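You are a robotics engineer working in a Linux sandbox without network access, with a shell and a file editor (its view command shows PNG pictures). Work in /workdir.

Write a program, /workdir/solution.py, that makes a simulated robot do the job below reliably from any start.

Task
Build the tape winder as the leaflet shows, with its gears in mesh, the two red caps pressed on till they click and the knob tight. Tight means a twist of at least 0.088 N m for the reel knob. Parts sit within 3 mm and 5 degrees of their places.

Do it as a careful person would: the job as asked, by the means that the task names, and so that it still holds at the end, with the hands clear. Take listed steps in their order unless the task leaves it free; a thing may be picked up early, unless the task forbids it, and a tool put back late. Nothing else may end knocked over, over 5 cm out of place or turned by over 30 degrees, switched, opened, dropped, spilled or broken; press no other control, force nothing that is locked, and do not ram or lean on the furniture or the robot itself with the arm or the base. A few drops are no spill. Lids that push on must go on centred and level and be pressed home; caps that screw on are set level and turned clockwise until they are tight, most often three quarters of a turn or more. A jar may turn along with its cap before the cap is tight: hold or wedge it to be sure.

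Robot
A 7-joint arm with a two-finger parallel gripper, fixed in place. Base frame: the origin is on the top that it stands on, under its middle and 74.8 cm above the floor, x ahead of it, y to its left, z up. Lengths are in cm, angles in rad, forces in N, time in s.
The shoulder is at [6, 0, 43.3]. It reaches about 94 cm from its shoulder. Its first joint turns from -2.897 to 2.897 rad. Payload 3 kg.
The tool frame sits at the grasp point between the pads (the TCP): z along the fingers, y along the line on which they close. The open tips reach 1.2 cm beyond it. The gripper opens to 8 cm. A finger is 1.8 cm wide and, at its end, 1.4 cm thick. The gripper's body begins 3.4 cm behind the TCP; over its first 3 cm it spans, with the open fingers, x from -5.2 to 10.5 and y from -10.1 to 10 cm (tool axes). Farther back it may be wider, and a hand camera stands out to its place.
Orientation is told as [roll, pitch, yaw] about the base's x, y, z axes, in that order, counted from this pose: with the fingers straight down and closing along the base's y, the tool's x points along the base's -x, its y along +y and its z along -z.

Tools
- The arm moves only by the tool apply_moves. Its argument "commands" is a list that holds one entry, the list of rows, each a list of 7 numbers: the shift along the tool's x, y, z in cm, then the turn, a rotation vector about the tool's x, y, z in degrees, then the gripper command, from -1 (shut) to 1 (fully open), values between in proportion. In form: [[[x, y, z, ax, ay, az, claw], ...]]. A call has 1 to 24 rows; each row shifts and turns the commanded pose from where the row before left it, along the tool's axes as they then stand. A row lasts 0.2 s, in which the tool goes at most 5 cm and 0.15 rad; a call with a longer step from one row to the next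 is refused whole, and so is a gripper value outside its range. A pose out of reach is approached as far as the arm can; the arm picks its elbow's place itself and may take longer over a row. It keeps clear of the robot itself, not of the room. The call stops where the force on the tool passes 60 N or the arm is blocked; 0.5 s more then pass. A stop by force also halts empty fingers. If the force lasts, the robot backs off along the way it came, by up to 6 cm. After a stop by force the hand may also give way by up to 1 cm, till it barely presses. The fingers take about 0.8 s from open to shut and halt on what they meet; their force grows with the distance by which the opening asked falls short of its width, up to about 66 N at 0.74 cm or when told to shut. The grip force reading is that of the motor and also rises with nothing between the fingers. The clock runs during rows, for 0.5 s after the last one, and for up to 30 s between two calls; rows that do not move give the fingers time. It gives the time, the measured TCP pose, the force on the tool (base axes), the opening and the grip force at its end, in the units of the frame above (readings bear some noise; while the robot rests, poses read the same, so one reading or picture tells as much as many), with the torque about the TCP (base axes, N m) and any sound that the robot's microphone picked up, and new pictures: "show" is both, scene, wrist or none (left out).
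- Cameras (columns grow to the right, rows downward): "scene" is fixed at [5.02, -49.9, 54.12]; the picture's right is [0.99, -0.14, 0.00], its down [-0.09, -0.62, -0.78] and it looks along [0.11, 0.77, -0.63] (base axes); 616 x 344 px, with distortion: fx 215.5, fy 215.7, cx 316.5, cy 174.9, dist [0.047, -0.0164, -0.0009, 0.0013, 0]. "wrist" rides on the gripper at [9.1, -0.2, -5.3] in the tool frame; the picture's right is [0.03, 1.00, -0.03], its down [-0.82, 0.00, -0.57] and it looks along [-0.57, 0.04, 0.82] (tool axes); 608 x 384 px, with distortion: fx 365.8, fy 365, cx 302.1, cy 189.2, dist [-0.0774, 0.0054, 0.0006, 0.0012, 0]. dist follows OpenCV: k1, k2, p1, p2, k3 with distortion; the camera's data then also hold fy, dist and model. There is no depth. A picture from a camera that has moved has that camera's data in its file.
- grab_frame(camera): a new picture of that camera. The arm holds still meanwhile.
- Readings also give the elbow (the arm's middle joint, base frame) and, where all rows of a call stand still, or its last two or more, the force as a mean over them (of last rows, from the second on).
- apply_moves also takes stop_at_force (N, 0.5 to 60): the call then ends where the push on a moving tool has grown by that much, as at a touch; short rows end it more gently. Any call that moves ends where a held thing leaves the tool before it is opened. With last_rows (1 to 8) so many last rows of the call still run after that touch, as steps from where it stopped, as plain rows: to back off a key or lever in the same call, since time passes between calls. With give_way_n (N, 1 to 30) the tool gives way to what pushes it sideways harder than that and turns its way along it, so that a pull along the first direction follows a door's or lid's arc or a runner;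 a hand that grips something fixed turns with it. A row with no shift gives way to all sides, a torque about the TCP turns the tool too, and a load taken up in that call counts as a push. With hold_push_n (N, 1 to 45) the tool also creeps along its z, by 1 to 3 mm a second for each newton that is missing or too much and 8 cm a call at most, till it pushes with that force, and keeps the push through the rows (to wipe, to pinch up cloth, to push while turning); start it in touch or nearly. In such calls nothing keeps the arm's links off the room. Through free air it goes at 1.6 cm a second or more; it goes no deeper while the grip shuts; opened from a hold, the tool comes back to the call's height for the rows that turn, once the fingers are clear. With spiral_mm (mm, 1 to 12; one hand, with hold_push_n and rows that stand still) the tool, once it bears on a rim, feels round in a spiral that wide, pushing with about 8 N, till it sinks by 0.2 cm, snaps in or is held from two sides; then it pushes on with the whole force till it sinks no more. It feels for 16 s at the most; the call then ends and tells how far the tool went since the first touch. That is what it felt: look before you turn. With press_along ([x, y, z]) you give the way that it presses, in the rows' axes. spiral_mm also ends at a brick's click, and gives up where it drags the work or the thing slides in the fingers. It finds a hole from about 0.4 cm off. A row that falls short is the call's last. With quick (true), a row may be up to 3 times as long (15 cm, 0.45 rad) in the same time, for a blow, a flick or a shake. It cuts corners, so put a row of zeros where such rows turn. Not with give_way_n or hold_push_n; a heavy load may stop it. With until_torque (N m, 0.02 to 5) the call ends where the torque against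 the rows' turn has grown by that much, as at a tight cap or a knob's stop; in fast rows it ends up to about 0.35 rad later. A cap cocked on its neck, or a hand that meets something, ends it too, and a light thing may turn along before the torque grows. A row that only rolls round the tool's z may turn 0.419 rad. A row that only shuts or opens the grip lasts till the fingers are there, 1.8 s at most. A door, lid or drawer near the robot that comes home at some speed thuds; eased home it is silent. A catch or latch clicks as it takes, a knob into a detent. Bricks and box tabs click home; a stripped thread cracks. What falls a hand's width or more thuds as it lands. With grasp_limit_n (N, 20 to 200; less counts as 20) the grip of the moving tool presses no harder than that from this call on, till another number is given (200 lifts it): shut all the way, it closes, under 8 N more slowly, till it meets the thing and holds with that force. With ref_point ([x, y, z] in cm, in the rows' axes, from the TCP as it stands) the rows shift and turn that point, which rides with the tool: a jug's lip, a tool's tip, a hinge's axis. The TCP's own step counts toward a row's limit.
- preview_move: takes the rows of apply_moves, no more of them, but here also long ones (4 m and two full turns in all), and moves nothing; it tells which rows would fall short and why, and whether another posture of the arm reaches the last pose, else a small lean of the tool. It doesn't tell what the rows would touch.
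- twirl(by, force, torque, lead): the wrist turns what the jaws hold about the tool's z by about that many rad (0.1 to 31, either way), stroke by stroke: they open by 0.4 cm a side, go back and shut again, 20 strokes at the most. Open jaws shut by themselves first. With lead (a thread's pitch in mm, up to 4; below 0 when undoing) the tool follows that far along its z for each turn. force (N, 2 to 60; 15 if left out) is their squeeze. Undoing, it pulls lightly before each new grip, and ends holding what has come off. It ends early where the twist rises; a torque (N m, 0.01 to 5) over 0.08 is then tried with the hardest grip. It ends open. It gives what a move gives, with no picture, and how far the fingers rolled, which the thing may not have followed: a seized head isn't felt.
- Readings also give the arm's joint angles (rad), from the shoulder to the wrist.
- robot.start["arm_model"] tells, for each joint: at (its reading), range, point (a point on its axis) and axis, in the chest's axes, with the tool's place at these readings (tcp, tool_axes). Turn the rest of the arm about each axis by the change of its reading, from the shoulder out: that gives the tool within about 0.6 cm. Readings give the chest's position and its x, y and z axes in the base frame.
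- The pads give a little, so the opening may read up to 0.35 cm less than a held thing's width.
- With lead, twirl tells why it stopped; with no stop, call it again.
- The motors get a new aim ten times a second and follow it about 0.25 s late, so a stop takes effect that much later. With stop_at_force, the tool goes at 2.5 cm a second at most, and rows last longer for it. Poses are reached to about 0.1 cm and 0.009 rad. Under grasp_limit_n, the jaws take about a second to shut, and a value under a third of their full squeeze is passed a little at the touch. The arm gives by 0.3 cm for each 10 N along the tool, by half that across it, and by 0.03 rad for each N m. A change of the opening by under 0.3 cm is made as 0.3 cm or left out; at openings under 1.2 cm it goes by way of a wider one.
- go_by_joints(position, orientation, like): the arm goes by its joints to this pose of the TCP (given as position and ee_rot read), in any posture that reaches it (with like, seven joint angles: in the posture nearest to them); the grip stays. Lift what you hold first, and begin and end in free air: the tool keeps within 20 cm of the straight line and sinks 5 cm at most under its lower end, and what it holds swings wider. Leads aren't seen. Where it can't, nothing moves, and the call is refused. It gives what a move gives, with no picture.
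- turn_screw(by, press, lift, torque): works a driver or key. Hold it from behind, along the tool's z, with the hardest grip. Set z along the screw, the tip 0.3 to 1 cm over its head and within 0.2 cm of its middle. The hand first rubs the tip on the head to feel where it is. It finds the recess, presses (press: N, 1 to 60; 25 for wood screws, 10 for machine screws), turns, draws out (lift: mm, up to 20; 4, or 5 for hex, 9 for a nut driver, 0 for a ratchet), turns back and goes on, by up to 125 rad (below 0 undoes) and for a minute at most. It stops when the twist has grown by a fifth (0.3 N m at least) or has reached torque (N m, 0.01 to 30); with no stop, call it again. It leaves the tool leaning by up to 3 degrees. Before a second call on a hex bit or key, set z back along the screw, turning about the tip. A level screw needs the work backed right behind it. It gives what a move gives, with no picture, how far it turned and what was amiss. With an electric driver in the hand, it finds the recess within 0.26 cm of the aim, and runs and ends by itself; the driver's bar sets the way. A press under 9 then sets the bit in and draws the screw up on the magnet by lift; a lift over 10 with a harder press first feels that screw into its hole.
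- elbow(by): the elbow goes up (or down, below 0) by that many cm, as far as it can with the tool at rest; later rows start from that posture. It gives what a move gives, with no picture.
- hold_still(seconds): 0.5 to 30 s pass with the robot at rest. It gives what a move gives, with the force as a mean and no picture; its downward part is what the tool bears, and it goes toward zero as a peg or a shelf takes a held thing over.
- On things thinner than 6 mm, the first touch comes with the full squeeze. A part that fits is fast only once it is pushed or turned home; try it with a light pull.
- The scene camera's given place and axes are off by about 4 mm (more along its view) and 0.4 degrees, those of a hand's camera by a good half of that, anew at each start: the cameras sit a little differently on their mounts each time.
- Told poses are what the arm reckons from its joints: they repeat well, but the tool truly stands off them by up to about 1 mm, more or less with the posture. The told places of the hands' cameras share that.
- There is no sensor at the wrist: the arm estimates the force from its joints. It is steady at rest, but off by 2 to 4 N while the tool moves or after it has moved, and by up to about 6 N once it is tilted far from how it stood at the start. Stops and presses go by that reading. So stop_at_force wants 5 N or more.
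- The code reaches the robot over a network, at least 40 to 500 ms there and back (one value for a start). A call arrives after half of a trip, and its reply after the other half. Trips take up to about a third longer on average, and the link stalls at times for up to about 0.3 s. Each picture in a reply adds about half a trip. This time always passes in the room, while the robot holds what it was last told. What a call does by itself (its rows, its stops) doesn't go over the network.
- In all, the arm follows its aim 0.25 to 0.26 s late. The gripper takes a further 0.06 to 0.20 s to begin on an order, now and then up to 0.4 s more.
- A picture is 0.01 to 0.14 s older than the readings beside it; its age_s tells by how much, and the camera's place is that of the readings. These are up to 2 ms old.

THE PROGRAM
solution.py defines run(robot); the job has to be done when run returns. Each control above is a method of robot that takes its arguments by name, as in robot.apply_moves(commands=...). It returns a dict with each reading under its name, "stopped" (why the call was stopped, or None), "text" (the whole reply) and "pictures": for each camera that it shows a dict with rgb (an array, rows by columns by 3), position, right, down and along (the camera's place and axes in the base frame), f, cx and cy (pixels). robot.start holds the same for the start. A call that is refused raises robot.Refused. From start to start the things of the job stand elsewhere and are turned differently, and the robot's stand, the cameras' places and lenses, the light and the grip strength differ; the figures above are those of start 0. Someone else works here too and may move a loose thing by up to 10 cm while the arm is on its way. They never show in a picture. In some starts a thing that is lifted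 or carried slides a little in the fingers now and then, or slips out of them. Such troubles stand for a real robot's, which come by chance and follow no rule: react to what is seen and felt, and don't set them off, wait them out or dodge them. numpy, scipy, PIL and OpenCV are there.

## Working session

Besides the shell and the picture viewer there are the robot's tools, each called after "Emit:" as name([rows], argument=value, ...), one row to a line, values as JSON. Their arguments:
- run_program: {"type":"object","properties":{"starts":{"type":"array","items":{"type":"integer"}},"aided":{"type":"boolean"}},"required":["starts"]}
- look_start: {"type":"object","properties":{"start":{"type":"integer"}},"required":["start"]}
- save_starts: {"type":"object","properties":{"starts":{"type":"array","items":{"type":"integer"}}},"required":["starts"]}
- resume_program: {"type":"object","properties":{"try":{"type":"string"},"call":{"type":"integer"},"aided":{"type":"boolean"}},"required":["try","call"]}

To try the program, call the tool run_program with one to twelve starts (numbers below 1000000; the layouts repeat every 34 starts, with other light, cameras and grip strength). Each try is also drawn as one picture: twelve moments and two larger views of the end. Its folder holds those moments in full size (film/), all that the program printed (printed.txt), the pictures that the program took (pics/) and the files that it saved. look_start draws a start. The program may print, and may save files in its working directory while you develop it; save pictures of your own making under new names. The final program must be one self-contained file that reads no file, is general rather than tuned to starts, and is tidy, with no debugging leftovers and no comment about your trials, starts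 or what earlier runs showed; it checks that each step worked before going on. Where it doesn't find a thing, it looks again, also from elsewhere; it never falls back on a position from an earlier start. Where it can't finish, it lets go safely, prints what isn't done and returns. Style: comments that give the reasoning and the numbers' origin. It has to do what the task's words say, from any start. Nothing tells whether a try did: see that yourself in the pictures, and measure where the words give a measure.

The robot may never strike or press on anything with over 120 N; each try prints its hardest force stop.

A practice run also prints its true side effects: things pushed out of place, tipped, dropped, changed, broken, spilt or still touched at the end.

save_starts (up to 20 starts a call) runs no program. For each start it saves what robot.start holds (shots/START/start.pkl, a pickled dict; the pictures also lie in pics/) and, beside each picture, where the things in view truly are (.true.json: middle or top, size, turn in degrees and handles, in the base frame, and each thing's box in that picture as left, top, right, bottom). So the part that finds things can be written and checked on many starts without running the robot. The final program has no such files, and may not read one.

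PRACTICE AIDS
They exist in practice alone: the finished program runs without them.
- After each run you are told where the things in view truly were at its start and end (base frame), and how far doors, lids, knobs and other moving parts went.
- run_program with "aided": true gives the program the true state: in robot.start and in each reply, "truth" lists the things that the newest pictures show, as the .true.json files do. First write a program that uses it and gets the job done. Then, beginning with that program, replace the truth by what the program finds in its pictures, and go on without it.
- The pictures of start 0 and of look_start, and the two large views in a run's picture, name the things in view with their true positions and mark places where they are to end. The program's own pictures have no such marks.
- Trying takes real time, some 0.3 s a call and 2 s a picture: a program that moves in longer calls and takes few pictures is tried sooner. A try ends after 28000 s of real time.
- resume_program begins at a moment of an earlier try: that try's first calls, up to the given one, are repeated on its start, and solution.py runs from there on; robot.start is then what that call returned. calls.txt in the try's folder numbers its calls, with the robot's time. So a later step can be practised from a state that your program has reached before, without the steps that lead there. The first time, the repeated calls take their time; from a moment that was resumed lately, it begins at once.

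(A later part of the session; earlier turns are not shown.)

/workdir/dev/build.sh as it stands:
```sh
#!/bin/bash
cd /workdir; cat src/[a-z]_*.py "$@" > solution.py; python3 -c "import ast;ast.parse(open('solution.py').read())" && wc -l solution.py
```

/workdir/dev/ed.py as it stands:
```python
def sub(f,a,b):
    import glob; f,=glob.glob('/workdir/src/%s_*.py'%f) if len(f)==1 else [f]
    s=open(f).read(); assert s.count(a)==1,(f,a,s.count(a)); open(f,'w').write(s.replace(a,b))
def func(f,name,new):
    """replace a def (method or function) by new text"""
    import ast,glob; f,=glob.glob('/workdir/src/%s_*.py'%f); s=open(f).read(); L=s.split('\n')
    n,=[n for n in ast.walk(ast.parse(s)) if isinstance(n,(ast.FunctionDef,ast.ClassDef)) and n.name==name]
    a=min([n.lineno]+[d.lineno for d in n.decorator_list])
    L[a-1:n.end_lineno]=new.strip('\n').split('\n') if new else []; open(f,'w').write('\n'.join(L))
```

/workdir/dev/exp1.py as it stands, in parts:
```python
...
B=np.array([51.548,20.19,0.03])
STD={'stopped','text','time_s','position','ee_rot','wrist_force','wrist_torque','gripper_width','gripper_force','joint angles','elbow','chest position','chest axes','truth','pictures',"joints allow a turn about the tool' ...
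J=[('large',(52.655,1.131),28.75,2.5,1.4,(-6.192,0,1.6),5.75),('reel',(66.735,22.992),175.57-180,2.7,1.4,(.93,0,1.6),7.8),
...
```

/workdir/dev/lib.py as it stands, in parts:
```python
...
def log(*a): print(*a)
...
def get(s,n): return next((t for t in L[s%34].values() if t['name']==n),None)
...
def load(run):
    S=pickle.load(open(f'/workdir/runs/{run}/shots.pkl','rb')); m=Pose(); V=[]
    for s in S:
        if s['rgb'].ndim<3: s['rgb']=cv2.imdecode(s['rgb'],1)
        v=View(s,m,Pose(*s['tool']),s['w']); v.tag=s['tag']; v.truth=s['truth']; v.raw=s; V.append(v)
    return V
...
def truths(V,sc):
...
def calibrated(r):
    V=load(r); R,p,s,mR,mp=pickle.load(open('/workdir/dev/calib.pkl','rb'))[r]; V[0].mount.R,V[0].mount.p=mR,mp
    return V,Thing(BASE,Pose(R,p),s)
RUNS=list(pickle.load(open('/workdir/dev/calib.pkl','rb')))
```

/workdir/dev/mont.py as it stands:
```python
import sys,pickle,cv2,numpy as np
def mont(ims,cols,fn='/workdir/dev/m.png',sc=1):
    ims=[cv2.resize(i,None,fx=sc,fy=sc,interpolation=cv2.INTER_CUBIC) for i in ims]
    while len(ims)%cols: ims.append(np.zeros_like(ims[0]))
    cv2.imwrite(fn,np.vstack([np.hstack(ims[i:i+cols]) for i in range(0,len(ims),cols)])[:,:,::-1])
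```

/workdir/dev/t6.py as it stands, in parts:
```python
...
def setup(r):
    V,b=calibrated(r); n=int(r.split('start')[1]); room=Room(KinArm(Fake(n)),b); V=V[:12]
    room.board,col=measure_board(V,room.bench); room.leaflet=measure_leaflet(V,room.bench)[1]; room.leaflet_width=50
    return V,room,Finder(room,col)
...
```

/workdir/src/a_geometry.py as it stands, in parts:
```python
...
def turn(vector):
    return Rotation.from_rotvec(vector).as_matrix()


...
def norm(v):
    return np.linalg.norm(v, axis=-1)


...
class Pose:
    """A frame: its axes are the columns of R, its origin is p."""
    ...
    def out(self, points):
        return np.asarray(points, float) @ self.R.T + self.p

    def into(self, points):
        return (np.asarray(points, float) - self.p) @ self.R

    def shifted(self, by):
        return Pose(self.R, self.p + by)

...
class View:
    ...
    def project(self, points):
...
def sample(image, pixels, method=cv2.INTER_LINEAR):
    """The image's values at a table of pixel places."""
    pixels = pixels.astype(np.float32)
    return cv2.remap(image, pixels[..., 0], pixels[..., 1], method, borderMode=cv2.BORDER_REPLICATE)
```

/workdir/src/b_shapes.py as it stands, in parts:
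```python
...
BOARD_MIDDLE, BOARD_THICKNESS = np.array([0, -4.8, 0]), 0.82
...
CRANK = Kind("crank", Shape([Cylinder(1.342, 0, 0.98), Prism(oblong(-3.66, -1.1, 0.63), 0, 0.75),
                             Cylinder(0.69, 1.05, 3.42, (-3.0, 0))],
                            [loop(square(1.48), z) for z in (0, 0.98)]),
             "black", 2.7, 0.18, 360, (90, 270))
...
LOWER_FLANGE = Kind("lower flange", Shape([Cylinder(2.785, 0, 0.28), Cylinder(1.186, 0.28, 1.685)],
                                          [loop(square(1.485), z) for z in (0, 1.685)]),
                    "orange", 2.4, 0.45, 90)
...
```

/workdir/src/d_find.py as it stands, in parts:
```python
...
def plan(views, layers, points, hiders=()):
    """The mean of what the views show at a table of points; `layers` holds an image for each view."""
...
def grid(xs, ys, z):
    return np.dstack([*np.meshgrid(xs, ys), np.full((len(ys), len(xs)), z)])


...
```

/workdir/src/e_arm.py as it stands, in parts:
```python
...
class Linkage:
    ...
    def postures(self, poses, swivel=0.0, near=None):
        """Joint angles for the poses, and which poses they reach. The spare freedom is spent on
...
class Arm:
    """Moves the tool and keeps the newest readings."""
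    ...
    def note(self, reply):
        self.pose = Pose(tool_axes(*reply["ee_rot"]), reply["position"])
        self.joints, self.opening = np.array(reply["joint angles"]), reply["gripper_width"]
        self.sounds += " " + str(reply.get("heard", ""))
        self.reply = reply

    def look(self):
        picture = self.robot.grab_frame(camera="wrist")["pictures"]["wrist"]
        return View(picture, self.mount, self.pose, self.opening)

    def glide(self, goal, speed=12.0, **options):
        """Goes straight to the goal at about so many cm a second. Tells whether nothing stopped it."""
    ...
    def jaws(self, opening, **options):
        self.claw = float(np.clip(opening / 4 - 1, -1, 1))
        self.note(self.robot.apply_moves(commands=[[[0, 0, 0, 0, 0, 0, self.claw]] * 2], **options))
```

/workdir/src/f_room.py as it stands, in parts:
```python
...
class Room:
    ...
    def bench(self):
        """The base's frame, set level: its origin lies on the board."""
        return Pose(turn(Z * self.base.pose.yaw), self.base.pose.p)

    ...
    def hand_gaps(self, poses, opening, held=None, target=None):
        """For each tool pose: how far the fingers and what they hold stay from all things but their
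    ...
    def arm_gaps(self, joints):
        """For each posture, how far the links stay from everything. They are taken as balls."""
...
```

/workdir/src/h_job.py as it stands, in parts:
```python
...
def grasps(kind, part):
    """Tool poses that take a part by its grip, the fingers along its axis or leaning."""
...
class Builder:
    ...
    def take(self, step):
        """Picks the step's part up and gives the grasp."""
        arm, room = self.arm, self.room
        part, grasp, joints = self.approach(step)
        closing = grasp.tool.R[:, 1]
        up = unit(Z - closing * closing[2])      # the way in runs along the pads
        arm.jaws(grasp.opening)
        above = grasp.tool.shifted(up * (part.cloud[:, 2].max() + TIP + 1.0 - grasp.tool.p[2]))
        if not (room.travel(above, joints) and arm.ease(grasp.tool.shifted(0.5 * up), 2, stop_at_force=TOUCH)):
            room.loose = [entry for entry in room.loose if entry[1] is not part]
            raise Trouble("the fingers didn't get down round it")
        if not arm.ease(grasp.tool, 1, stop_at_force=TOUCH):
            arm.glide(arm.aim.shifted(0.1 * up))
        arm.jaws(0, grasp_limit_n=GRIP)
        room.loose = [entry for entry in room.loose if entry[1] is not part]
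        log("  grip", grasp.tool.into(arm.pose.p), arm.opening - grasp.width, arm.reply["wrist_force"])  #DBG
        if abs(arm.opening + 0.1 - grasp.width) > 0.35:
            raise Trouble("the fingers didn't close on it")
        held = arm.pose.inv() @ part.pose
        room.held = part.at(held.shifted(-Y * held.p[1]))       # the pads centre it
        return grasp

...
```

View /workdir/dev/m.png

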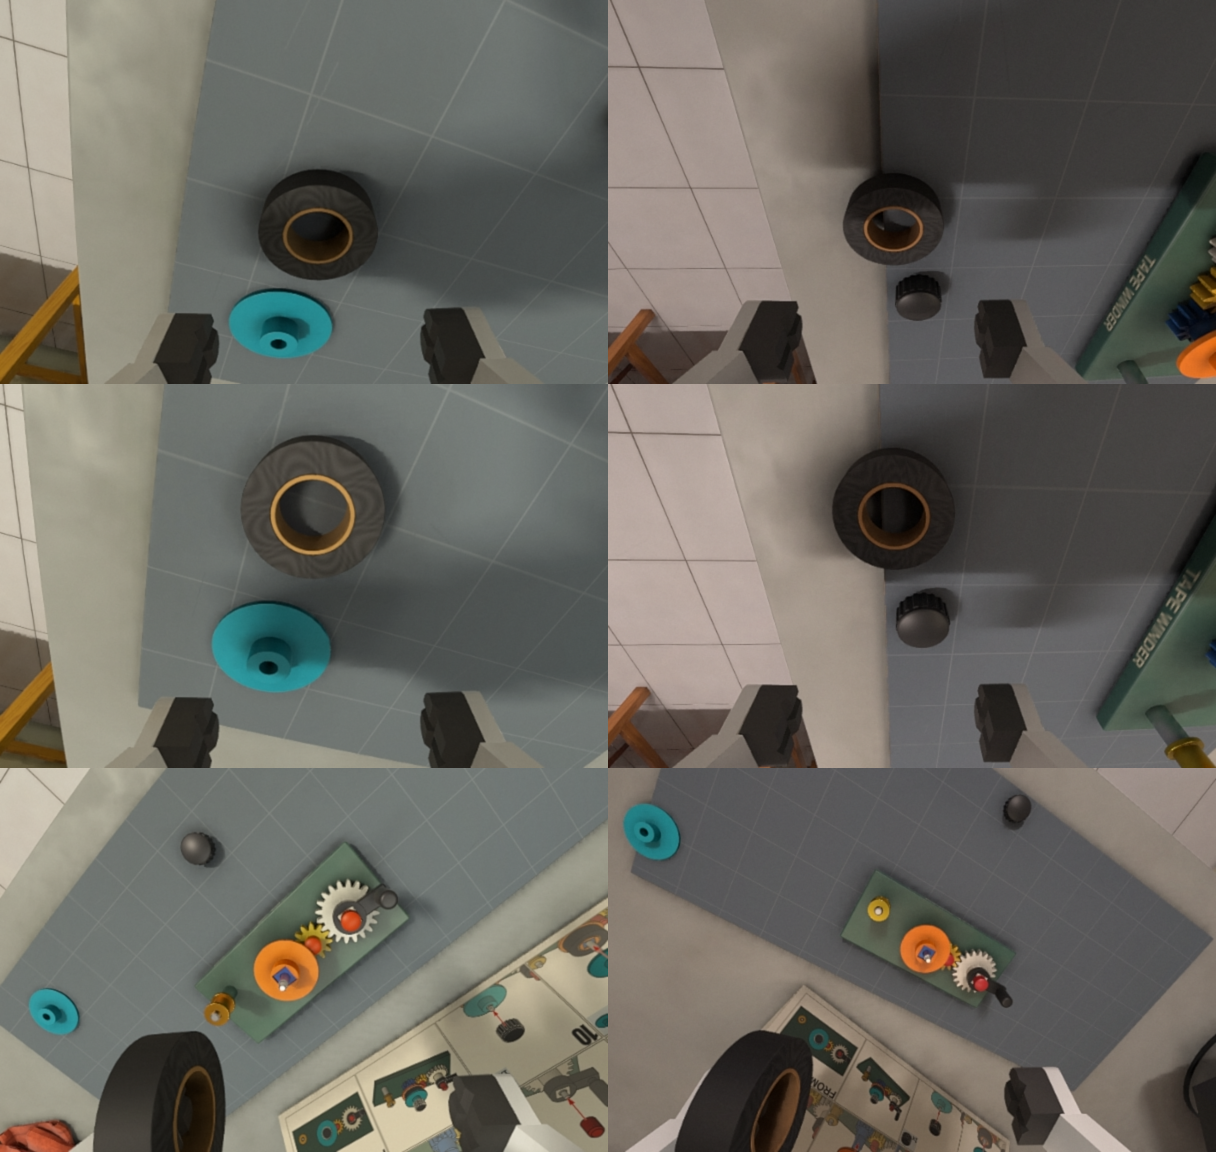

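```bash
cd /workdir; cat > dev/exp2.py <<'E'

def run(robot):
    arm=Arm(robot); arm.claw=arm.opening/4-1; W=4.78*1.013; ims=[]
    def st(t,pic=True):
        print(t,arm.opening,arm.reply['gripper_force'],arm.reply['wrist_force'],arm.pose.p,arm.reply['stopped'])
        if pic:
            im=arm.look().rgb[120:,100:500].copy(); cv2.putText(im,t,(5,20),0,.6,(255,255,0),2); ims.append(im)
    st('start')
    for d in (0.0,0.12,0.25,0.45):
        arm.jaws(W-d,grasp_limit_n=20); st('d%.2f'%d,False)
        arm.glide(arm.aim.shifted(0.6*Z),2); arm.note(robot.hold_still(seconds=8)); st('up d%.2f'%d)
        arm.glide(arm.aim.shifted(-0.6*Z),2)
        if arm.opening<4: break
        arm.jaws(W+0.8)
    if arm.opening>4:
        arm.jaws(0,grasp_limit_n=20); st('shut20')
    ims+= [0*ims[0]]*(6-len(ims))
    cv2.imwrite('x.png',np.vstack([np.hstack(ims[:3]),np.hstack(ims[3:6])])[...,::-1])
E
dev/build.sh dev/exp2.py
```

```text
1407 solution.py
```

Emit:
resume_program(try="013_start1", call=307, aided=true)

```text
start 1: the program crashed; ended at 563 s after 0 calls; force stops 0; side effects: none; picture: runs/014_start1/film.png
truly, at the start (base frame, cm): large gear middle [24.6, 20.3, 2.2], turned 78.0 degrees; idler gear middle [40.0, -0.7, 1.0], turned -92.0 degrees; reel gear middle [76.2, 29.2, 2.5], turned 72.0 degrees; crank middle [34.5, 11.1, 2.3], turned 156.0 degrees; lower flange middle [83.2, 34.0, 1.3], turned 43.0 degrees; label tape coil middle [72.5, 10.0, 1.1], turned 134.0 degrees; upper flange middle [79.8, 11.5, 1.1], turned 22.0 degrees; guide roller middle [71.2, 17.5, 1.6], turned -33.0 degrees; spindle cap middle [38.3, 6.8, 1.1], turned 116.0 degrees; spindle cap middle [46.5, 11.9, 1.1], turned -58.0 degrees; reel knob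 middle [54.7, 8.0, 1.2], turned 129.0 degrees; leaflet middle [44.3, 45.3, 13.7], turned 6.0 degrees
truly, at the end (base frame, cm): large gear middle [46.7, 19.9, 3.8], turned -88.0 degrees; idler gear middle [50.7, 20.4, 2.6], turned 92.0 degrees; reel gear middle [53.8, 21.0, 4.1], turned 5.0 degrees; crank middle [45.4, 19.8, 6.3], turned 2.0 degrees; lower flange middle [53.9, 20.9, 5.4], turned 5.0 degrees; label tape coil middle [72.5, 10.0, 1.1], turned 134.0 degrees; upper flange middle [79.9, 11.5, 1.1], turned 22.0 degrees; guide roller middle [60.8, 20.4, 5.4], turned -54.0 degrees; spindle cap middle [46.7, 19.8, 6.2], turned 93.0 degrees; spindle cap middle [50.7, 20.5, 3.8], turned -124.0 degrees; reel knob middle [54.7, 8.0, 1.2], turned 129.0 degrees; work board middle [53.6, 16.0, 0.0], turned 9.0 degrees; winder base middle [52.9, 20.8, 4.4], turned 9.0 degrees; orange t-shirt middle [104.1, 30.0, 1.8], its own corners (two of the hem, then the upper outer ends) [[107.1, 25.4, -0.1], [103.4, 30.3, -0.2], [109.7, 34.2, -0.3], [93.4, 23.9, -0.3]], the middle of its top edge [99.9, 34.0, -0.2], 22% lying open; leaflet middle [44.3, 45.3, 13.7], turned 6.0 degrees
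Traceback (most recent call last):
  File "solution.py", line 1392, in run
    arm=Arm(robot); arm.claw=arm.opening/4-1; W=4.78*1.013; ims=[]
  File "solution.py", line 717, in __init__
    self.camera = self.pose.inv() @ View(robot.start["pictures"]["wrist"]).told
                                         ~~~~~~~~~~~~~~~~~~~~~~~^^^^^^^^^
KeyError: 'wrist'
```

```bash
cd /workdir; sed -i 's/^    arm=Arm(robot); arm.claw/    robot.start["pictures"]=robot.grab_frame(camera="wrist")["pictures"]; print(robot.start["arm_model"]["at"],robot.start["joint angles"])\n    arm=Arm(robot); arm.claw/' dev/exp2.py; dev/build.sh dev/exp2.py
```

```text
1408 solution.py
```

Emit:
resume_program(try="013_start1", call=307, aided=true)

```text
start 1: the program ran to its end; ended at 632 s after 28 calls; force stops 0; side effects: winder tape is still touched; picture: runs/015_start1/film.png
truly, at the start (base frame, cm): large gear middle [24.6, 20.3, 2.2], turned 78.0 degrees; idler gear middle [40.0, -0.7, 1.0], turned -92.0 degrees; reel gear middle [76.2, 29.2, 2.5], turned 72.0 degrees; crank middle [34.5, 11.1, 2.3], turned 156.0 degrees; lower flange middle [83.2, 34.0, 1.3], turned 43.0 degrees; label tape coil middle [72.5, 10.0, 1.1], turned 134.0 degrees; upper flange middle [79.8, 11.5, 1.1], turned 22.0 degrees; guide roller middle [71.2, 17.5, 1.6], turned -33.0 degrees; spindle cap middle [38.3, 6.8, 1.1], turned 116.0 degrees; spindle cap middle [46.5, 11.9, 1.1], turned -58.0 degrees; reel knob middle [54.7, 8.0, 1.2], turned 129.0 degrees; leaflet middle [44.3, 45.3, 13.7], turned 6.0 degrees
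truly, at the end (base frame, cm): large gear middle [46.7, 19.9, 3.8], turned -88.0 degrees; idler gear middle [50.7, 20.4, 2.6], turned 92.0 degrees; reel gear middle [53.8, 21.0, 4.1], turned 5.0 degrees; crank middle [45.4, 19.8, 6.3], turned 2.0 degrees; lower flange middle [53.9, 20.9, 5.4], turned 5.0 degrees; label tape coil middle [72.7, 10.0, 3.6], turned 120.0 degrees; guide roller middle [60.8, 20.4, 5.4], turned -54.0 degrees; spindle cap middle [46.7, 19.8, 6.2], turned 93.0 degrees; spindle cap middle [50.7, 20.5, 3.8], turned -124.0 degrees; reel knob middle [54.7, 8.0, 1.2], turned 129.0 degrees; work board middle [53.6, 16.0, 0.0], turned 9.0 degrees; winder base middle [52.9, 20.8, 4.4], turned 9.0 degrees; orange t-shirt middle [104.1, 30.0, 1.8], its own corners (two of the hem, then the upper outer ends) [[107.1, 25.4, -0.1], [103.4, 30.3, -0.2], [109.7, 34.2, -0.3], [93.4, 23.9, -0.3]], the middle of its top edge [99.9, 34.0, -0.2], 22% lying open; leaflet middle [44.3, 45.3, 13.7], turned 6.0 degrees
[1.22906, -0.20822, 0.01833, 2.80265, 0.00681, 0.54768, 1.24145] [0.051, 1.077, 0.103, 1.524, -0.168, 0.559, -0.281]
start 6.21 0.0 [0.4, -0.1, -1.4] [72.54  9.89  1.86] None
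d0.00 4.87 1.0 [0.5, -0.1, -1.2] [72.54  9.87  1.86] None
up d0.00 4.87 0.8 [2.2, 0.9, -2.6] [72.56  9.86  2.47] None
d0.12 4.55 0.8 [1.1, -0.1, -1.4] [72.56  9.86  1.9 ] stopped in row 2: the held thing left the tool; the commanded pose is now the measured one
up d0.12 4.55 1.3 [0.4, -0.8, -2.2] [72.53  9.86  2.47] None
d0.25 4.58 0.5 [-0.4, -1.7, -1.1] [72.53  9.86  1.9 ] None
up d0.25 4.58 0.5 [0.1, -0.3, -2.1] [72.56  9.85  2.48] None
d0.45 4.41 1.5 [1.3, -1.9, -2.7] [72.54  9.82  1.9 ] None
up d0.45 4.41 1.5 [-0.2, -0.2, -2.7] [72.56  9.84  2.47] None
shut20 0.75 19.3 [0.0, -1.3, -2.8] [72.55  9.85  1.86] None
```

View /workdir/runs/015_start1/x.png

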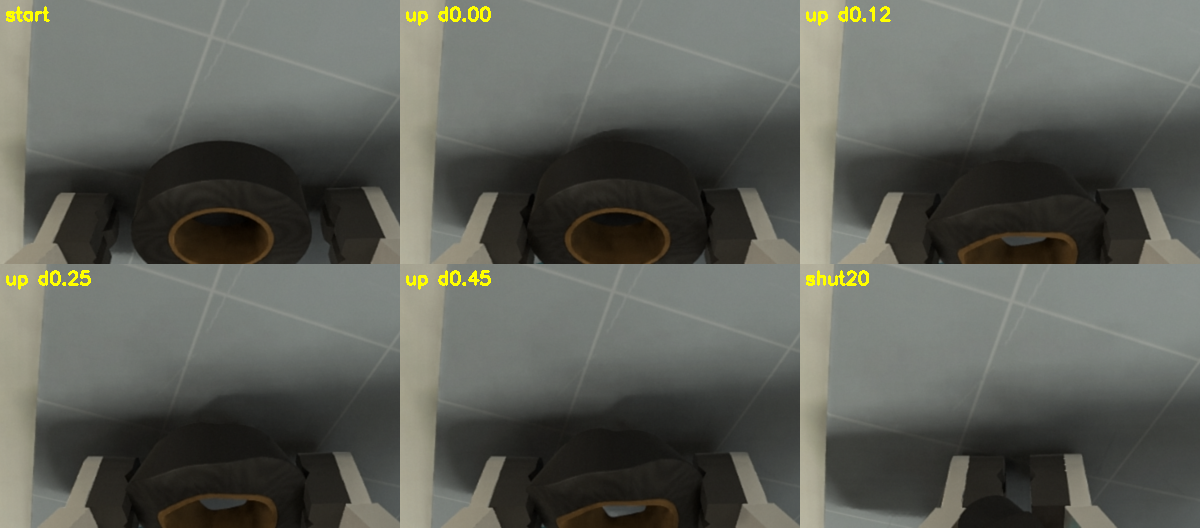

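```bash
cd /workdir; cat > dev/exp2.py <<'E'

def run(robot):
    robot.start["pictures"]=robot.grab_frame(camera="wrist")["pictures"]
    arm=Arm(robot); arm.claw=arm.opening/4-1; W=4.78*1.013; ims=[]
    def st(t,pic=True):
        print(t,arm.opening,arm.reply['gripper_force'],arm.reply['stopped'],end=' ')
        if pic:
            o=robot.grab_frame(camera='wrist'); print([(t['centre'],t['size'],t['tilt']) for t in o['truth'] if 'coil' in t['name']])
            im=o['pictures']['wrist']['rgb'][180:,120:480].copy(); cv2.putText(im,t,(5,20),0,.6,(255,255,0),2); ims.append(im)
    st('start')
    for d in (-0.3,-0.2,-0.12,-0.06,0,0.05,0.1,0.15):
        arm.jaws(W-d,grasp_limit_n=200); st('d%.2f'%d,False)
        arm.glide(arm.aim.shifted(1*Z),5); arm.note(robot.hold_still(seconds=8)); st('up d%.2f'%d)
        arm.glide(arm.aim.shifted(-1*Z),2)
        arm.jaws(W+0.8)
    ims+= [0*ims[0]]*(9-len(ims))
    im=np.vstack([np.hstack(ims[k:k+3]) for k in (0,3,6)])[...,::-1]
    cv2.imwrite('x.png',np.uint8(255*(im/255.)**.6))
E
dev/build.sh dev/exp2.py; cd dev; python3 - <<'E'
from lib import *
V=load('013_start1'); v=V[57]
im=np.uint8(255*(v.rgb/255.)**.5); k=6
big=cv2.resize(im,None,fx=k,fy=k,interpolation=cv2.INTER_CUBIC)
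for s in (-1,1):
  for z in (1.2,.6,0,-.6):
    for x in (.9,0,-.9):
        p=(v.project(v.tool.out([x,s*v.opening/2,z]))+.5)*k; cv2.circle(big,tuple(int(q) for q in p),3,(255,0,0) if x>0 else (0,255,0),-1)
cv2.imwrite('m.png',np.hstack([big[290*k:,140*k:240*k],big[290*k:,400*k:500*k]])[...,::-1])
E
```

```text
1407 solution.py
```

Emit:
resume_program(try="013_start1", call=307, aided=true)

```text
start 1: the program ran to its end; ended at 689 s after 50 calls; force stops 0; side effects: none; picture: runs/016_start1/film.png
truly, at the start (base frame, cm): large gear middle [24.6, 20.3, 2.2], turned 78.0 degrees; idler gear middle [40.0, -0.7, 1.0], turned -92.0 degrees; reel gear middle [76.2, 29.2, 2.5], turned 72.0 degrees; crank middle [34.5, 11.1, 2.3], turned 156.0 degrees; lower flange middle [83.2, 34.0, 1.3], turned 43.0 degrees; label tape coil middle [72.5, 10.0, 1.1], turned 134.0 degrees; upper flange middle [79.8, 11.5, 1.1], turned 22.0 degrees; guide roller middle [71.2, 17.5, 1.6], turned -33.0 degrees; spindle cap middle [38.3, 6.8, 1.1], turned 116.0 degrees; spindle cap middle [46.5, 11.9, 1.1], turned -58.0 degrees; reel knob middle [54.7, 8.0, 1.2], turned 129.0 degrees; leaflet middle [44.3, 45.3, 13.7], turned 6.0 degrees
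truly, at the end (base frame, cm): large gear middle [46.7, 19.9, 3.8], turned -88.0 degrees; idler gear middle [50.7, 20.4, 2.6], turned 92.0 degrees; reel gear middle [53.8, 21.0, 4.1], turned 5.0 degrees; crank middle [45.4, 19.8, 6.3], turned 2.0 degrees; lower flange middle [53.9, 20.9, 5.4], turned 5.0 degrees; label tape coil middle [72.6, 9.9, 1.1], turned 134.0 degrees; upper flange middle [79.9, 11.5, 1.1], turned 22.0 degrees; guide roller middle [60.8, 20.4, 5.4], turned -54.0 degrees; spindle cap middle [46.7, 19.8, 6.2], turned 93.0 degrees; spindle cap middle [50.7, 20.5, 3.8], turned -124.0 degrees; reel knob middle [54.7, 8.0, 1.2], turned 129.0 degrees; work board middle [53.6, 16.0, 0.0], turned 9.0 degrees; winder base middle [52.9, 20.8, 4.4], turned 9.0 degrees; orange t-shirt middle [104.1, 30.0, 1.8], its own corners (two of the hem, then the upper outer ends) [[107.1, 25.4, -0.1], [103.4, 30.3, -0.2], [109.7, 34.2, -0.3], [93.4, 23.9, -0.3]], the middle of its top edge [99.9, 34.0, -0.2], 22% lying open; leaflet middle [44.3, 45.3, 13.7], turned 6.0 degrees
start 6.21 0.0 None [([72.5, 10.0, 1.1], [4.9, 4.9, 1.4], 0)]
d-0.30 5.13 0.0 None up d-0.30 5.13 0.1 None [([72.5, 10.0, 1.1], [4.9, 4.9, 1.4], 0)]
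d-0.20 5.02 0.0 None up d-0.20 5.02 0.1 None [([72.6, 10.0, 1.1], [4.9, 4.9, 1.4], 0)]
d-0.12 4.93 0.1 None up d-0.12 4.93 0.1 None [([72.6, 9.9, 1.1], [4.9, 4.9, 1.4], 0)]
d-0.06 4.93 0.0 None up d-0.06 4.93 0.1 None [([72.6, 9.9, 1.1], [4.9, 4.9, 1.4], 0)]
d0.00 4.87 1.4 None up d0.00 4.87 1.4 None [([72.6, 9.9, 2.1], [4.9, 4.9, 1.4], 0)]
d0.05 4.87 3.5 None up d0.05 4.78 1.1 None [([72.6, 9.9, 2.3], [4.9, 4.9, 1.4], 1)]
d0.10 4.78 0.1 None up d0.10 4.78 0.2 None [([72.6, 9.9, 1.1], [4.9, 4.9, 1.4], 0)]
d0.15 4.7 0.1 None up d0.15 4.7 0.1 None [([72.6, 9.9, 1.1], [4.9, 4.9, 1.4], 0)]
```

View /workdir/dev/m.png

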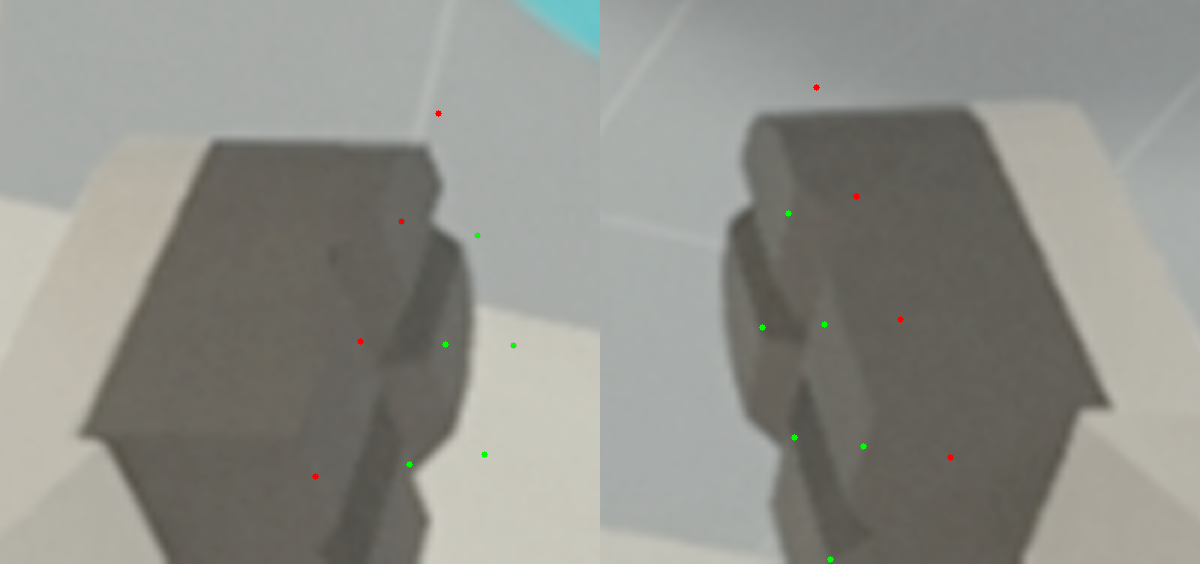

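View /workdir/runs/016_start1/x.png

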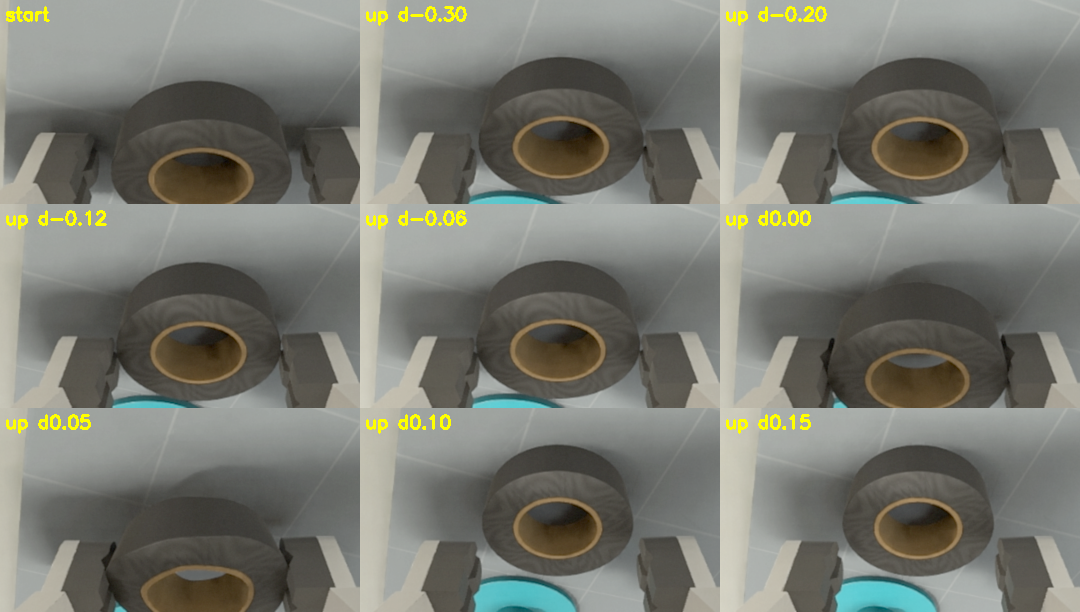

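```bash
cd /workdir; for s in 7; do echo == $s; dev/lg 013_start$s 26 | grep -v -e ' over' -e 'it sank'  -e ' press .*\[\]'  -e ' grip ' -e close; done | cut -c1-130;  for s in 18 22; do echo == $s; dev/lg 013_start$s | grep -e held -e down -e spiral -e wiggle -e '] [a-z]' -e "'snap"; done | cut -c1-100; grep -h 'mount gaps' runs/013_start{1,6}/log.txt; grep -h ' over' runs/013_start{1,6,22}/log.txt | awk 'NR%2==0' | cut -d' ' -f5- | tr '\n' ' '
```

```text
== 7
[36]   mount gaps 0.736 2.189 0.054
[42]   held 0.594 [-0.   -0.    0.01] [ 0.   -0.14  0.  ] 1.300
[42]   base [ 0.02 -0.02  0.01] [-0.14 -0.11  0.03] [0.69 0.55]
[46]   down False [-0.02 -0.01  3.23] [ 0.  -0.1 -1.8] 1.300
[47]   spiral [ 0.1   0.4  -0.06] 
[50]   check 0.118 [ 0.03  0.02 -0.25] 2.515
[50] reel gear
[63]   mount gaps 0.716 1.202 0.051
[69]   held 0.571 [-0.06 -0.03 -0.03] [-0.03  0.39 -0.05] 1.300
[69]   base [ 0.04  0.32 -0.02] [-0.03 -0.09 -0.8 ] [0.6  0.66]
[69]   gear 0.045 [0.   0.63]
[74]   down False [-0.02 -0.08  0.05] [1.1 1.  2.7] 1.300
[77]   check 0.570 [-0.01 -0.02  0.02] 0.252
[77] idler gear
[107]   mount gaps 0.709 0.324 3.110
[118]   held 0.506 [ 0.03 -0.02  0.02] [-0.01 -0.21  0.02] 3.160
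[118]   base [0.03 0.   0.02] [ 0.03 -0.02 -0.01] [0.11 0.11]
[118]   gear -0.353 [0.12 0.13]
[118]   gear 1.700 [0.16 0.08]
[122]   down False [ 0.06 -0.03  1.68] [-0.9  1.2  0.4] 3.160
[123]   spiral [ 0.03  0.34 -0.01] 
[126]   check 0.201 [0.03 0.02 0.29] 6.073
[126] red cap
[139]   mount gaps -0.170 -0.011 5.949
[139] TROUBLE it can't be brought to its spindle as it is held 1.320
[139] real 387.784 cpu 29.609
== 18
[29] base [ 41.18 -19.86   0.83] -33.497 1.027 [0.59 0.59 0.58 0.55 0.59 0.6  0.62 0.62 0.62 0.6  0.
[29] leaflet 0.278 [ 8.68 12.23 -0.82]
[29] large gear
[65]   held 0.606 [-0.04 -0.01 -0.04] [0.   0.01 0.05] 1.410
[70]   down False [-0.03 -0.01  0.1 ] [ 0.5 -1.   0.3] 1.410
[73] reel gear
[92]   held 0.565 [-0.09  0.   -0.06] [-0.03  0.59  0.05] 1.410
[97]   down False [ 0.06 -0.02  0.06] [ 0.2 -1.4 -1.1] 1.410
[100] idler gear
[125]   held 0.657 [ 0.    0.01 -0.02] [-0.02 -0.1   0.05] 3.420
[129]   down False [ 0.   -0.04  0.04] [-0.4  0.2  1. ] 3.420
[132] red cap
[155]   held 0.390 [-0.   -0.02 -0.03] [-0.   -0.79 -0.  ] 1.460
[159]   down False [0.03 0.02 0.21] [ 0.   0.4 -0.8] 1.460
[169]   press [ 0.02 -0.03  0.23] [-6.4  2.9 27.4] ['snap']
[171] guide roller
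[190]   held 0.589 [-0.07 -0.03 -0.01] [ 0.01  0.54 -0.02] 2.110
[194]   down True [ 0.03 -0.02  0.12] [-3.2  0.5  2.9] 2.110
[197] crank
[199] crank
[201] crank
[203] crank
[205] real 437.630 cpu 39.016
== 22
[26] base [ 35.44 -44.24   0.31] -59.124 0.934 [0.51 0.51 0.32 0.5  0.55 0.58 0.57 0.54 0.6  0.52 0.
[26] leaflet 0.236 [-10.1   17.36  -0.82]
[26] large gear
[33] large gear
[65]   held 0.573 [-0.01  0.04 -0.03] [ 0.03  0.05 -0.06] 1.260
[70]   down False [ 0.06 -0.03  0.04] [-0.7 -0.6  1. ] 1.260
[73] reel gear
[91]   held 0.489 [-0.09  0.04  0.01] [-0.08  0.77 -0.04] 1.280
[96]   down False [ 0.04 -0.04  0.04] [ 0.3 -0.8  2. ] 1.280
[99] idler gear
[128]   held 0.515 [-0.    0.03 -0.02] [0.05 0.26 0.29] 3.090
[132]   down False [ 0.03 -0.    0.07] [-0.9 -0.7  2.4] 3.090
[135] red cap
[161]   held 0.502 [ 0.    0.03 -0.03] [-0.   -1.15  0.01] 1.320
[165]   down False [-0.01 -0.05  0.15] [ 0.4 -0.7  2. ] 1.320
[174]   press [ 0.09 -0.09  0.33] [-1.9  2.4 18. ] ['snap']
[176] guide roller
[196]   held 0.616 [-0.03  0.03 -0.04] [-0.    0.44  0.  ] 1.910
[200]   down False [ 0.03 -0.02  0.04] [ 0.3 -1.1  1.8] 1.910
[203] crank
[223]   held 0.375 [-0.02  0.07 -0.02] [-0.01  0.24  0.65] 2.440
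[227]   down False [-0.01  0.01  0.09] [-0.6 -0.6  1.1] 2.440
[230] red cap
[250]   held 0.491 [-0.03  0.02 -0.04] [ 0.    0.42 -0.  ] 1.300
[254]   down False [ 0.03 -0.01  0.14] [-1.8 -2.   2.3] 1.300
[264]   press [ 0.01 -0.08  0.28] [-4.2  6.2 27.5] ['snap']
[266] lower flange
[286]   held 0.535 [0.02 0.03 0.03] [ 0.14  0.13 -0.38] 2.140
[291]   down False [0.03 0.03 0.1 ] [ 0.1 -1.   0.9] 2.140
[294] tape coil
[309] tape coil
[325] tape coil
[340] tape coil
[355] real 738.757 cpu 90.089
[37]   mount gaps 0.733 2.215 0.052
[65]   mount gaps 0.732 0.990 0.049
[97]   mount gaps 0.130 0.066 2.573
[132]   mount gaps 0.277 0.182 0.050
[171]   mount gaps 0.903 1.440 0.050
[197]   mount gaps 0.735 1.590 2.998
[224]   mount gaps 0.200 2.540 0.050
[280]   mount gaps 0.670 1.267 0.734
[37]   mount gaps 0.755 2.516 0.049
[65]   mount gaps 0.767 0.765 0.048
[92]   mount gaps 0.761 0.763 0.051
[119]   mount gaps 0.184 0.150 2.573
[151]   mount gaps 0.222 0.270 2.568
[190]   mount gaps 0.837 1.127 0.051
[216]   mount gaps 0.732 1.442 3.062
[243]   mount gaps 0.152 2.362 0.050
[ 0.04 -0.    0.26] [0.   0.03 0.21] [-0.05 -0.07  0.24] [ 0.07 -0.01  0.14] [0.04 0.01 0.19] [-0.07 -0.03  0.21] [0.02 0.02 0.12] [-0.03  0.05  0.19] [-0.02 -0.05  0.22] [0.09 0.05 0.14] [-0.05  0.01  0.15] [ 0.   -0.02  0.24] [0.   0.01 0.22] [0.01 0.   0.19] [0.04 0.02 0.14] [0.04 0.04 0.25] [0.02 0.08 0.16] [-0.07 -0.06  0.19] [ 0.02 -0.    0.21] [0.05 0.   0.19] [-0.04 -0.02  0.24] [ 0.   -0.02  0.2 ] [0.   0.01 0.22] 
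```

```bash
cd /workdir/dev; cat t6.py | head -20; cat > t8.py <<'E'
from lib import *
from t6 import setup
for r,kind in (('011_start6',LOWER_FLANGE),('011_start18',CRANK)):
    V,room,F=setup(r); n=int(r.split('start')[1])
    room.loose=[(k,t) for k,t,_ in truths(V,room.base.scale)]
    part=[t for k,t in room.loose if k is kind][0]
    print(part.middle,room.bench.into(part.middle),room.leaflet.p,np.degrees(room.leaflet.yaw))
    G=grasps(kind,part); g=room.hand_gaps([q.tool for q in G],G[0].width+.6,target=part).T
    j,ok=room.arm.linkage.postures([q.tool for q in G],.15); ag=room.arm_gaps(j)
    for q,a,o,l in zip(G,g,ok,ag):
        if o and (kind is CRANK or q.lean in (.4,.6)): print(q.lean,round(np.degrees(np.arctan2(-q.tool.R[0,1],q.tool.R[1,1]))),a,o,round(l,1))
E
python3 t8.py | tail -42
```

```text
from lib import *
def setup(r):
    V,b=calibrated(r); n=int(r.split('start')[1]); room=Room(KinArm(Fake(n)),b); V=V[:12]
    room.board,col=measure_board(V,room.bench); room.leaflet=measure_leaflet(V,room.bench)[1]; room.leaflet_width=50
    return V,room,Finder(room,col)
if __name__=='__main__':
  ims=[]
  for r in RUNS[int(sys.argv[1])::2]:
    V,room,F=setup(r); S=V[:6]; T=truths(S,room.base.scale); t0=time.time(); print(r)
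    for k in KINDS:
        txt=''
        sp=F.spots(k,S)
        for spot in sp[:5]:
            vs=best_views(S,spot); q,t=F.search(k,vs,spot)
            kk,tt,raw=min(T,key=lambda x:norm(x[1].middle-t.middle)); d=norm(tt.middle-t.middle)
            if kk is k and d<2: txt+=' [%.2f %.2f n%d d%.1f y%.0f t%.0f/%d]'%(*q,len(vs),d*10,wrap(np.degrees(t.pose.yaw)-raw['yaw'],k.period or 1e-3),np.degrees(t.pose.tilt),raw['tilt'])
            else: txt+=' (%s %.2f %.2f)'%(kk.name.split()[-1] if d<3 else '-',*q)
        print('  ',k.name[:7],len(sp),txt)
    print('%.0fs'%(time.time()-t0))
[84.  26.   1.3] [30.45 10.23  0.73] [ 5.63 18.47 -0.82] -10.999999999999998
0.6 150 [ 0.75  0.3  -3.12] True 3.2
0.4 165 [ 0.72  0.3  -3.08] True 6.0
0.6 165 [ 0.59  0.3  -3.67] True 5.0
0.4 180 [ 0.81  0.3  -2.78] True 7.3
0.6 -180 [ 0.77  0.3  -3.08] True 6.7
0.4 -165 [ 0.87  0.3  -1.94] True 8.5
0.6 -165 [ 0.99  0.3  -1.61] True 4.8
0.4 -150 [ 1.01  0.3  -0.85] True 8.6
0.6 -150 [ 1.11  0.3  -0.36] True 4.9
0.4 -135 [1.33 0.3  0.72] True 8.6
0.6 -135 [1.41 0.3  1.34] True 5.5
[18.9 -8.6  2.7] [-24.79  -2.94   1.88] [ 8.68 12.23 -0.82] 1.5000000000000002
-0.35 -179 [ 3.13  0.31 -0.8 ] True -4.4
0.4 1 [ 3.27  0.31 -0.77] True -3.7
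0.6 1 [ 3.53  0.31 -0.76] True -7.2
0.8 1 [ 3.08  0.31 -0.82] True 1.5
```

```bash
cd /workdir/dev; python3 - <<'E'
from lib import *
for n in range(0,34,1):
    l=get(n,'leaflet'); w=get(n,'work board')
    if l: print(n,l['size'],l['tilt'],w['size'][:2],end=' | ')
V=load('013_start7'); print([(i,v.tag) for i,v in enumerate(V)])
E
cat t4b.py | head -30
```

```text
0 [41.2, 18.9, 26.0] 0 [64.9, 29.3] | 1 [44.6, 20.5, 28.2] 0 [64.6, 29.3] | 5 [40.8, 18.7, 25.8] 0 [61.2, 28.7] | 6 [40.6, 18.6, 25.6] 0 [64.1, 28.1] | 7 [41.9, 19.2, 26.4] 0 [65.9, 29.0] | 8 [44.6, 20.5, 28.2] 0 [61.9, 28.3] | 10 [39.4, 18.1, 24.9] 0 [63.5, 28.6] | 11 [44.2, 20.3, 27.9] 0 [64.4, 28.0] | 12 [40.5, 18.6, 25.6] 0 [65.1, 28.2] | 13 [44.6, 20.5, 28.2] 0 [63.8, 28.2] | 14 [41.5, 19.0, 26.2] 0 [61.0, 28.4] | 15 [41.1, 18.8, 25.9] 0 [64.3, 29.3] | 16 [42.2, 19.4, 26.7] 0 [61.7, 29.6] | 17 [40.5, 18.6, 25.6] 0 [63.1, 28.7] | 21 [40.8, 18.7, 25.8] 0 [61.4, 29.5] | 22 [40.6, 18.6, 25.7] 0 [62.6, 27.9] | 23 [39.4, 18.0, 24.9] 0 [63.2, 29.7] | 25 [39.5, 18.1, 25.0] 0 [62.5, 29.6] | 26 [41.7, 19.1, 26.4] 0 [61.0, 29.2] | 28 [41.2, 18.9, 26.0] 0 [63.5, 29.5] | 29 [42.9, 19.7, 27.1] 0 [65.7, 28.7] | 30 [39.0, 17.9, 24.7] 0 [65.4, 28.5] | 33 [40.9, 18.7, 25.8] 0 [65.4, 28.4] | [(0, 3), (1, 5), (2, 7), (3, 9), (4, 11), (5, 13), (6, 15), (7, 17), (8, 19), (9, 21), (10, 23), (11, 25), (12, 28), (13, 30), (14, 40), (15, 42), (16, 50), (17, 55), (18, 57), (19, 67), (20, 69), (21, 77), (22, 82), (23, 84), (24, 99), (25, 101), (26, 114), (27, 118), (28, 126), (29, 131), (30, 133)]
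s=open('t4.py').read()
s=s.replace("c=np.log((c+12)/(board+12)); x,y","c=(c+5)/(board+5); x,y").replace("np.median(c.mean(-1)),np.median(np.hypot(x,y))","np.median(c.max(-1)),np.median(np.hypot(x,y)/c.max(-1))").replace("print(r,board,","(")
exec(s)
```

```bash
cd /workdir/dev; python3 - <<'E'
from ed import *
func('d','measure_leaflet','''
def measure_leaflet(views, bench):
    """How clearly the sheet's lower edge shows, its middle in the bench's frame, and its length. It
    is a bright margin behind a line of shadow, 38 to 46 cm long."""
    cell = 0.2
    us, vs = np.arange(-50, 50, cell), np.arange(10.4, 40, cell)
    colours, shown = plan(views, [view.image for view in views], bench.out(grid(us, vs, -0.26)))
    layers = np.float32(np.dstack([np.log(colours[..., 0] + 10), shown]))
    lines = []
    for yaw in np.radians(np.arange(-26, 26, 0.5)):
        points = Pose(turn(Z * yaw)).out(grid(np.arange(-45, 45), np.arange(2, 30, cell), -BOARD_THICKNESS))
        light, seen = sample(layers, (points[..., :2] - [us[0], vs[0]]) / cell).transpose(2, 0, 1)
        seen = seen[3:] * seen[:-3] > 0.99
        steps = np.clip(light[3:] - light[:-3], -0.3, 0.3) * seen
        # The printed lines farther up the sheet are steps too, but there is no bare bench before them.
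        score = cv2.blur(steps - np.roll(cv2.blur(abs(steps), (1, 11)), 11, 0), (43, 1)).max(1)
        k = score.argmax()
        lines.append((score[k], yaw, points[k], (steps[k] - 0.15) * seen[k]))
    clarity, yaw, points, evidence = max(lines, key=lambda t: t[0])
    # Where an end is out of sight several stretches fit about equally well, and all of them count.
    sums = {(a, b): evidence[a:b + 1].sum() for a in range(52) for b in range(a + 38, min(a + 47, 90))}
    ends = np.array([stretch for stretch, total in sums.items() if total > max(sums.values()) - 0.2])
    left, right = points[ends.min()], points[ends.max()]
    return clarity, Pose(turn(Z * yaw), (left + right) / 2), norm(right - left) + 1
''')
E
cat > t9.py <<'E'
from lib import *
for r in RUNS:
    V,b=calibrated(r); n=int(r.split('start')[1]); B=Pose(turn(Z*b.pose.yaw),b.pose.p)
    c,P,w=measure_leaflet(V[:12],B)
    l=next(t for v in V for t in v.truth or [] if t['name']=='leaflet')
    q=(B@P).into(l['centre']); print(r,round(c,2),w,'spare L %.1f R %.1f'%(q[0]-l['size'][0]/2+w/2,w/2-q[0]-l['size'][0]/2),'v',round(q[1]-l['size'][1]/2,1))
E
python3 t9.py
```

```text
008_start1 0.27 45.0 spare L 0.2 R 0.2 v 0.4
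011_start2 0.25 41.0 spare L 0.2 R 1.0 v 0.5
011_start5 0.25 42.0 spare L -0.1 R 1.3 v 0.4
011_start6 0.24 41.00000000000001 spare L -0.2 R 0.6 v 0.4
011_start10 0.23 40.0 spare L -0.3 R 0.9 v 0.3
011_start12 0.26 41.0 spare L 0.2 R 0.3 v 0.5
011_start18 0.28 43.99999999999999 spare L 0.4 R 1.4 v 0.4
011_start22 0.24 43.00000000000001 spare L 1.0 R 1.4 v 0.3
011_start23 0.27 42.0 spare L 1.4 R 1.2 v 0.3
```

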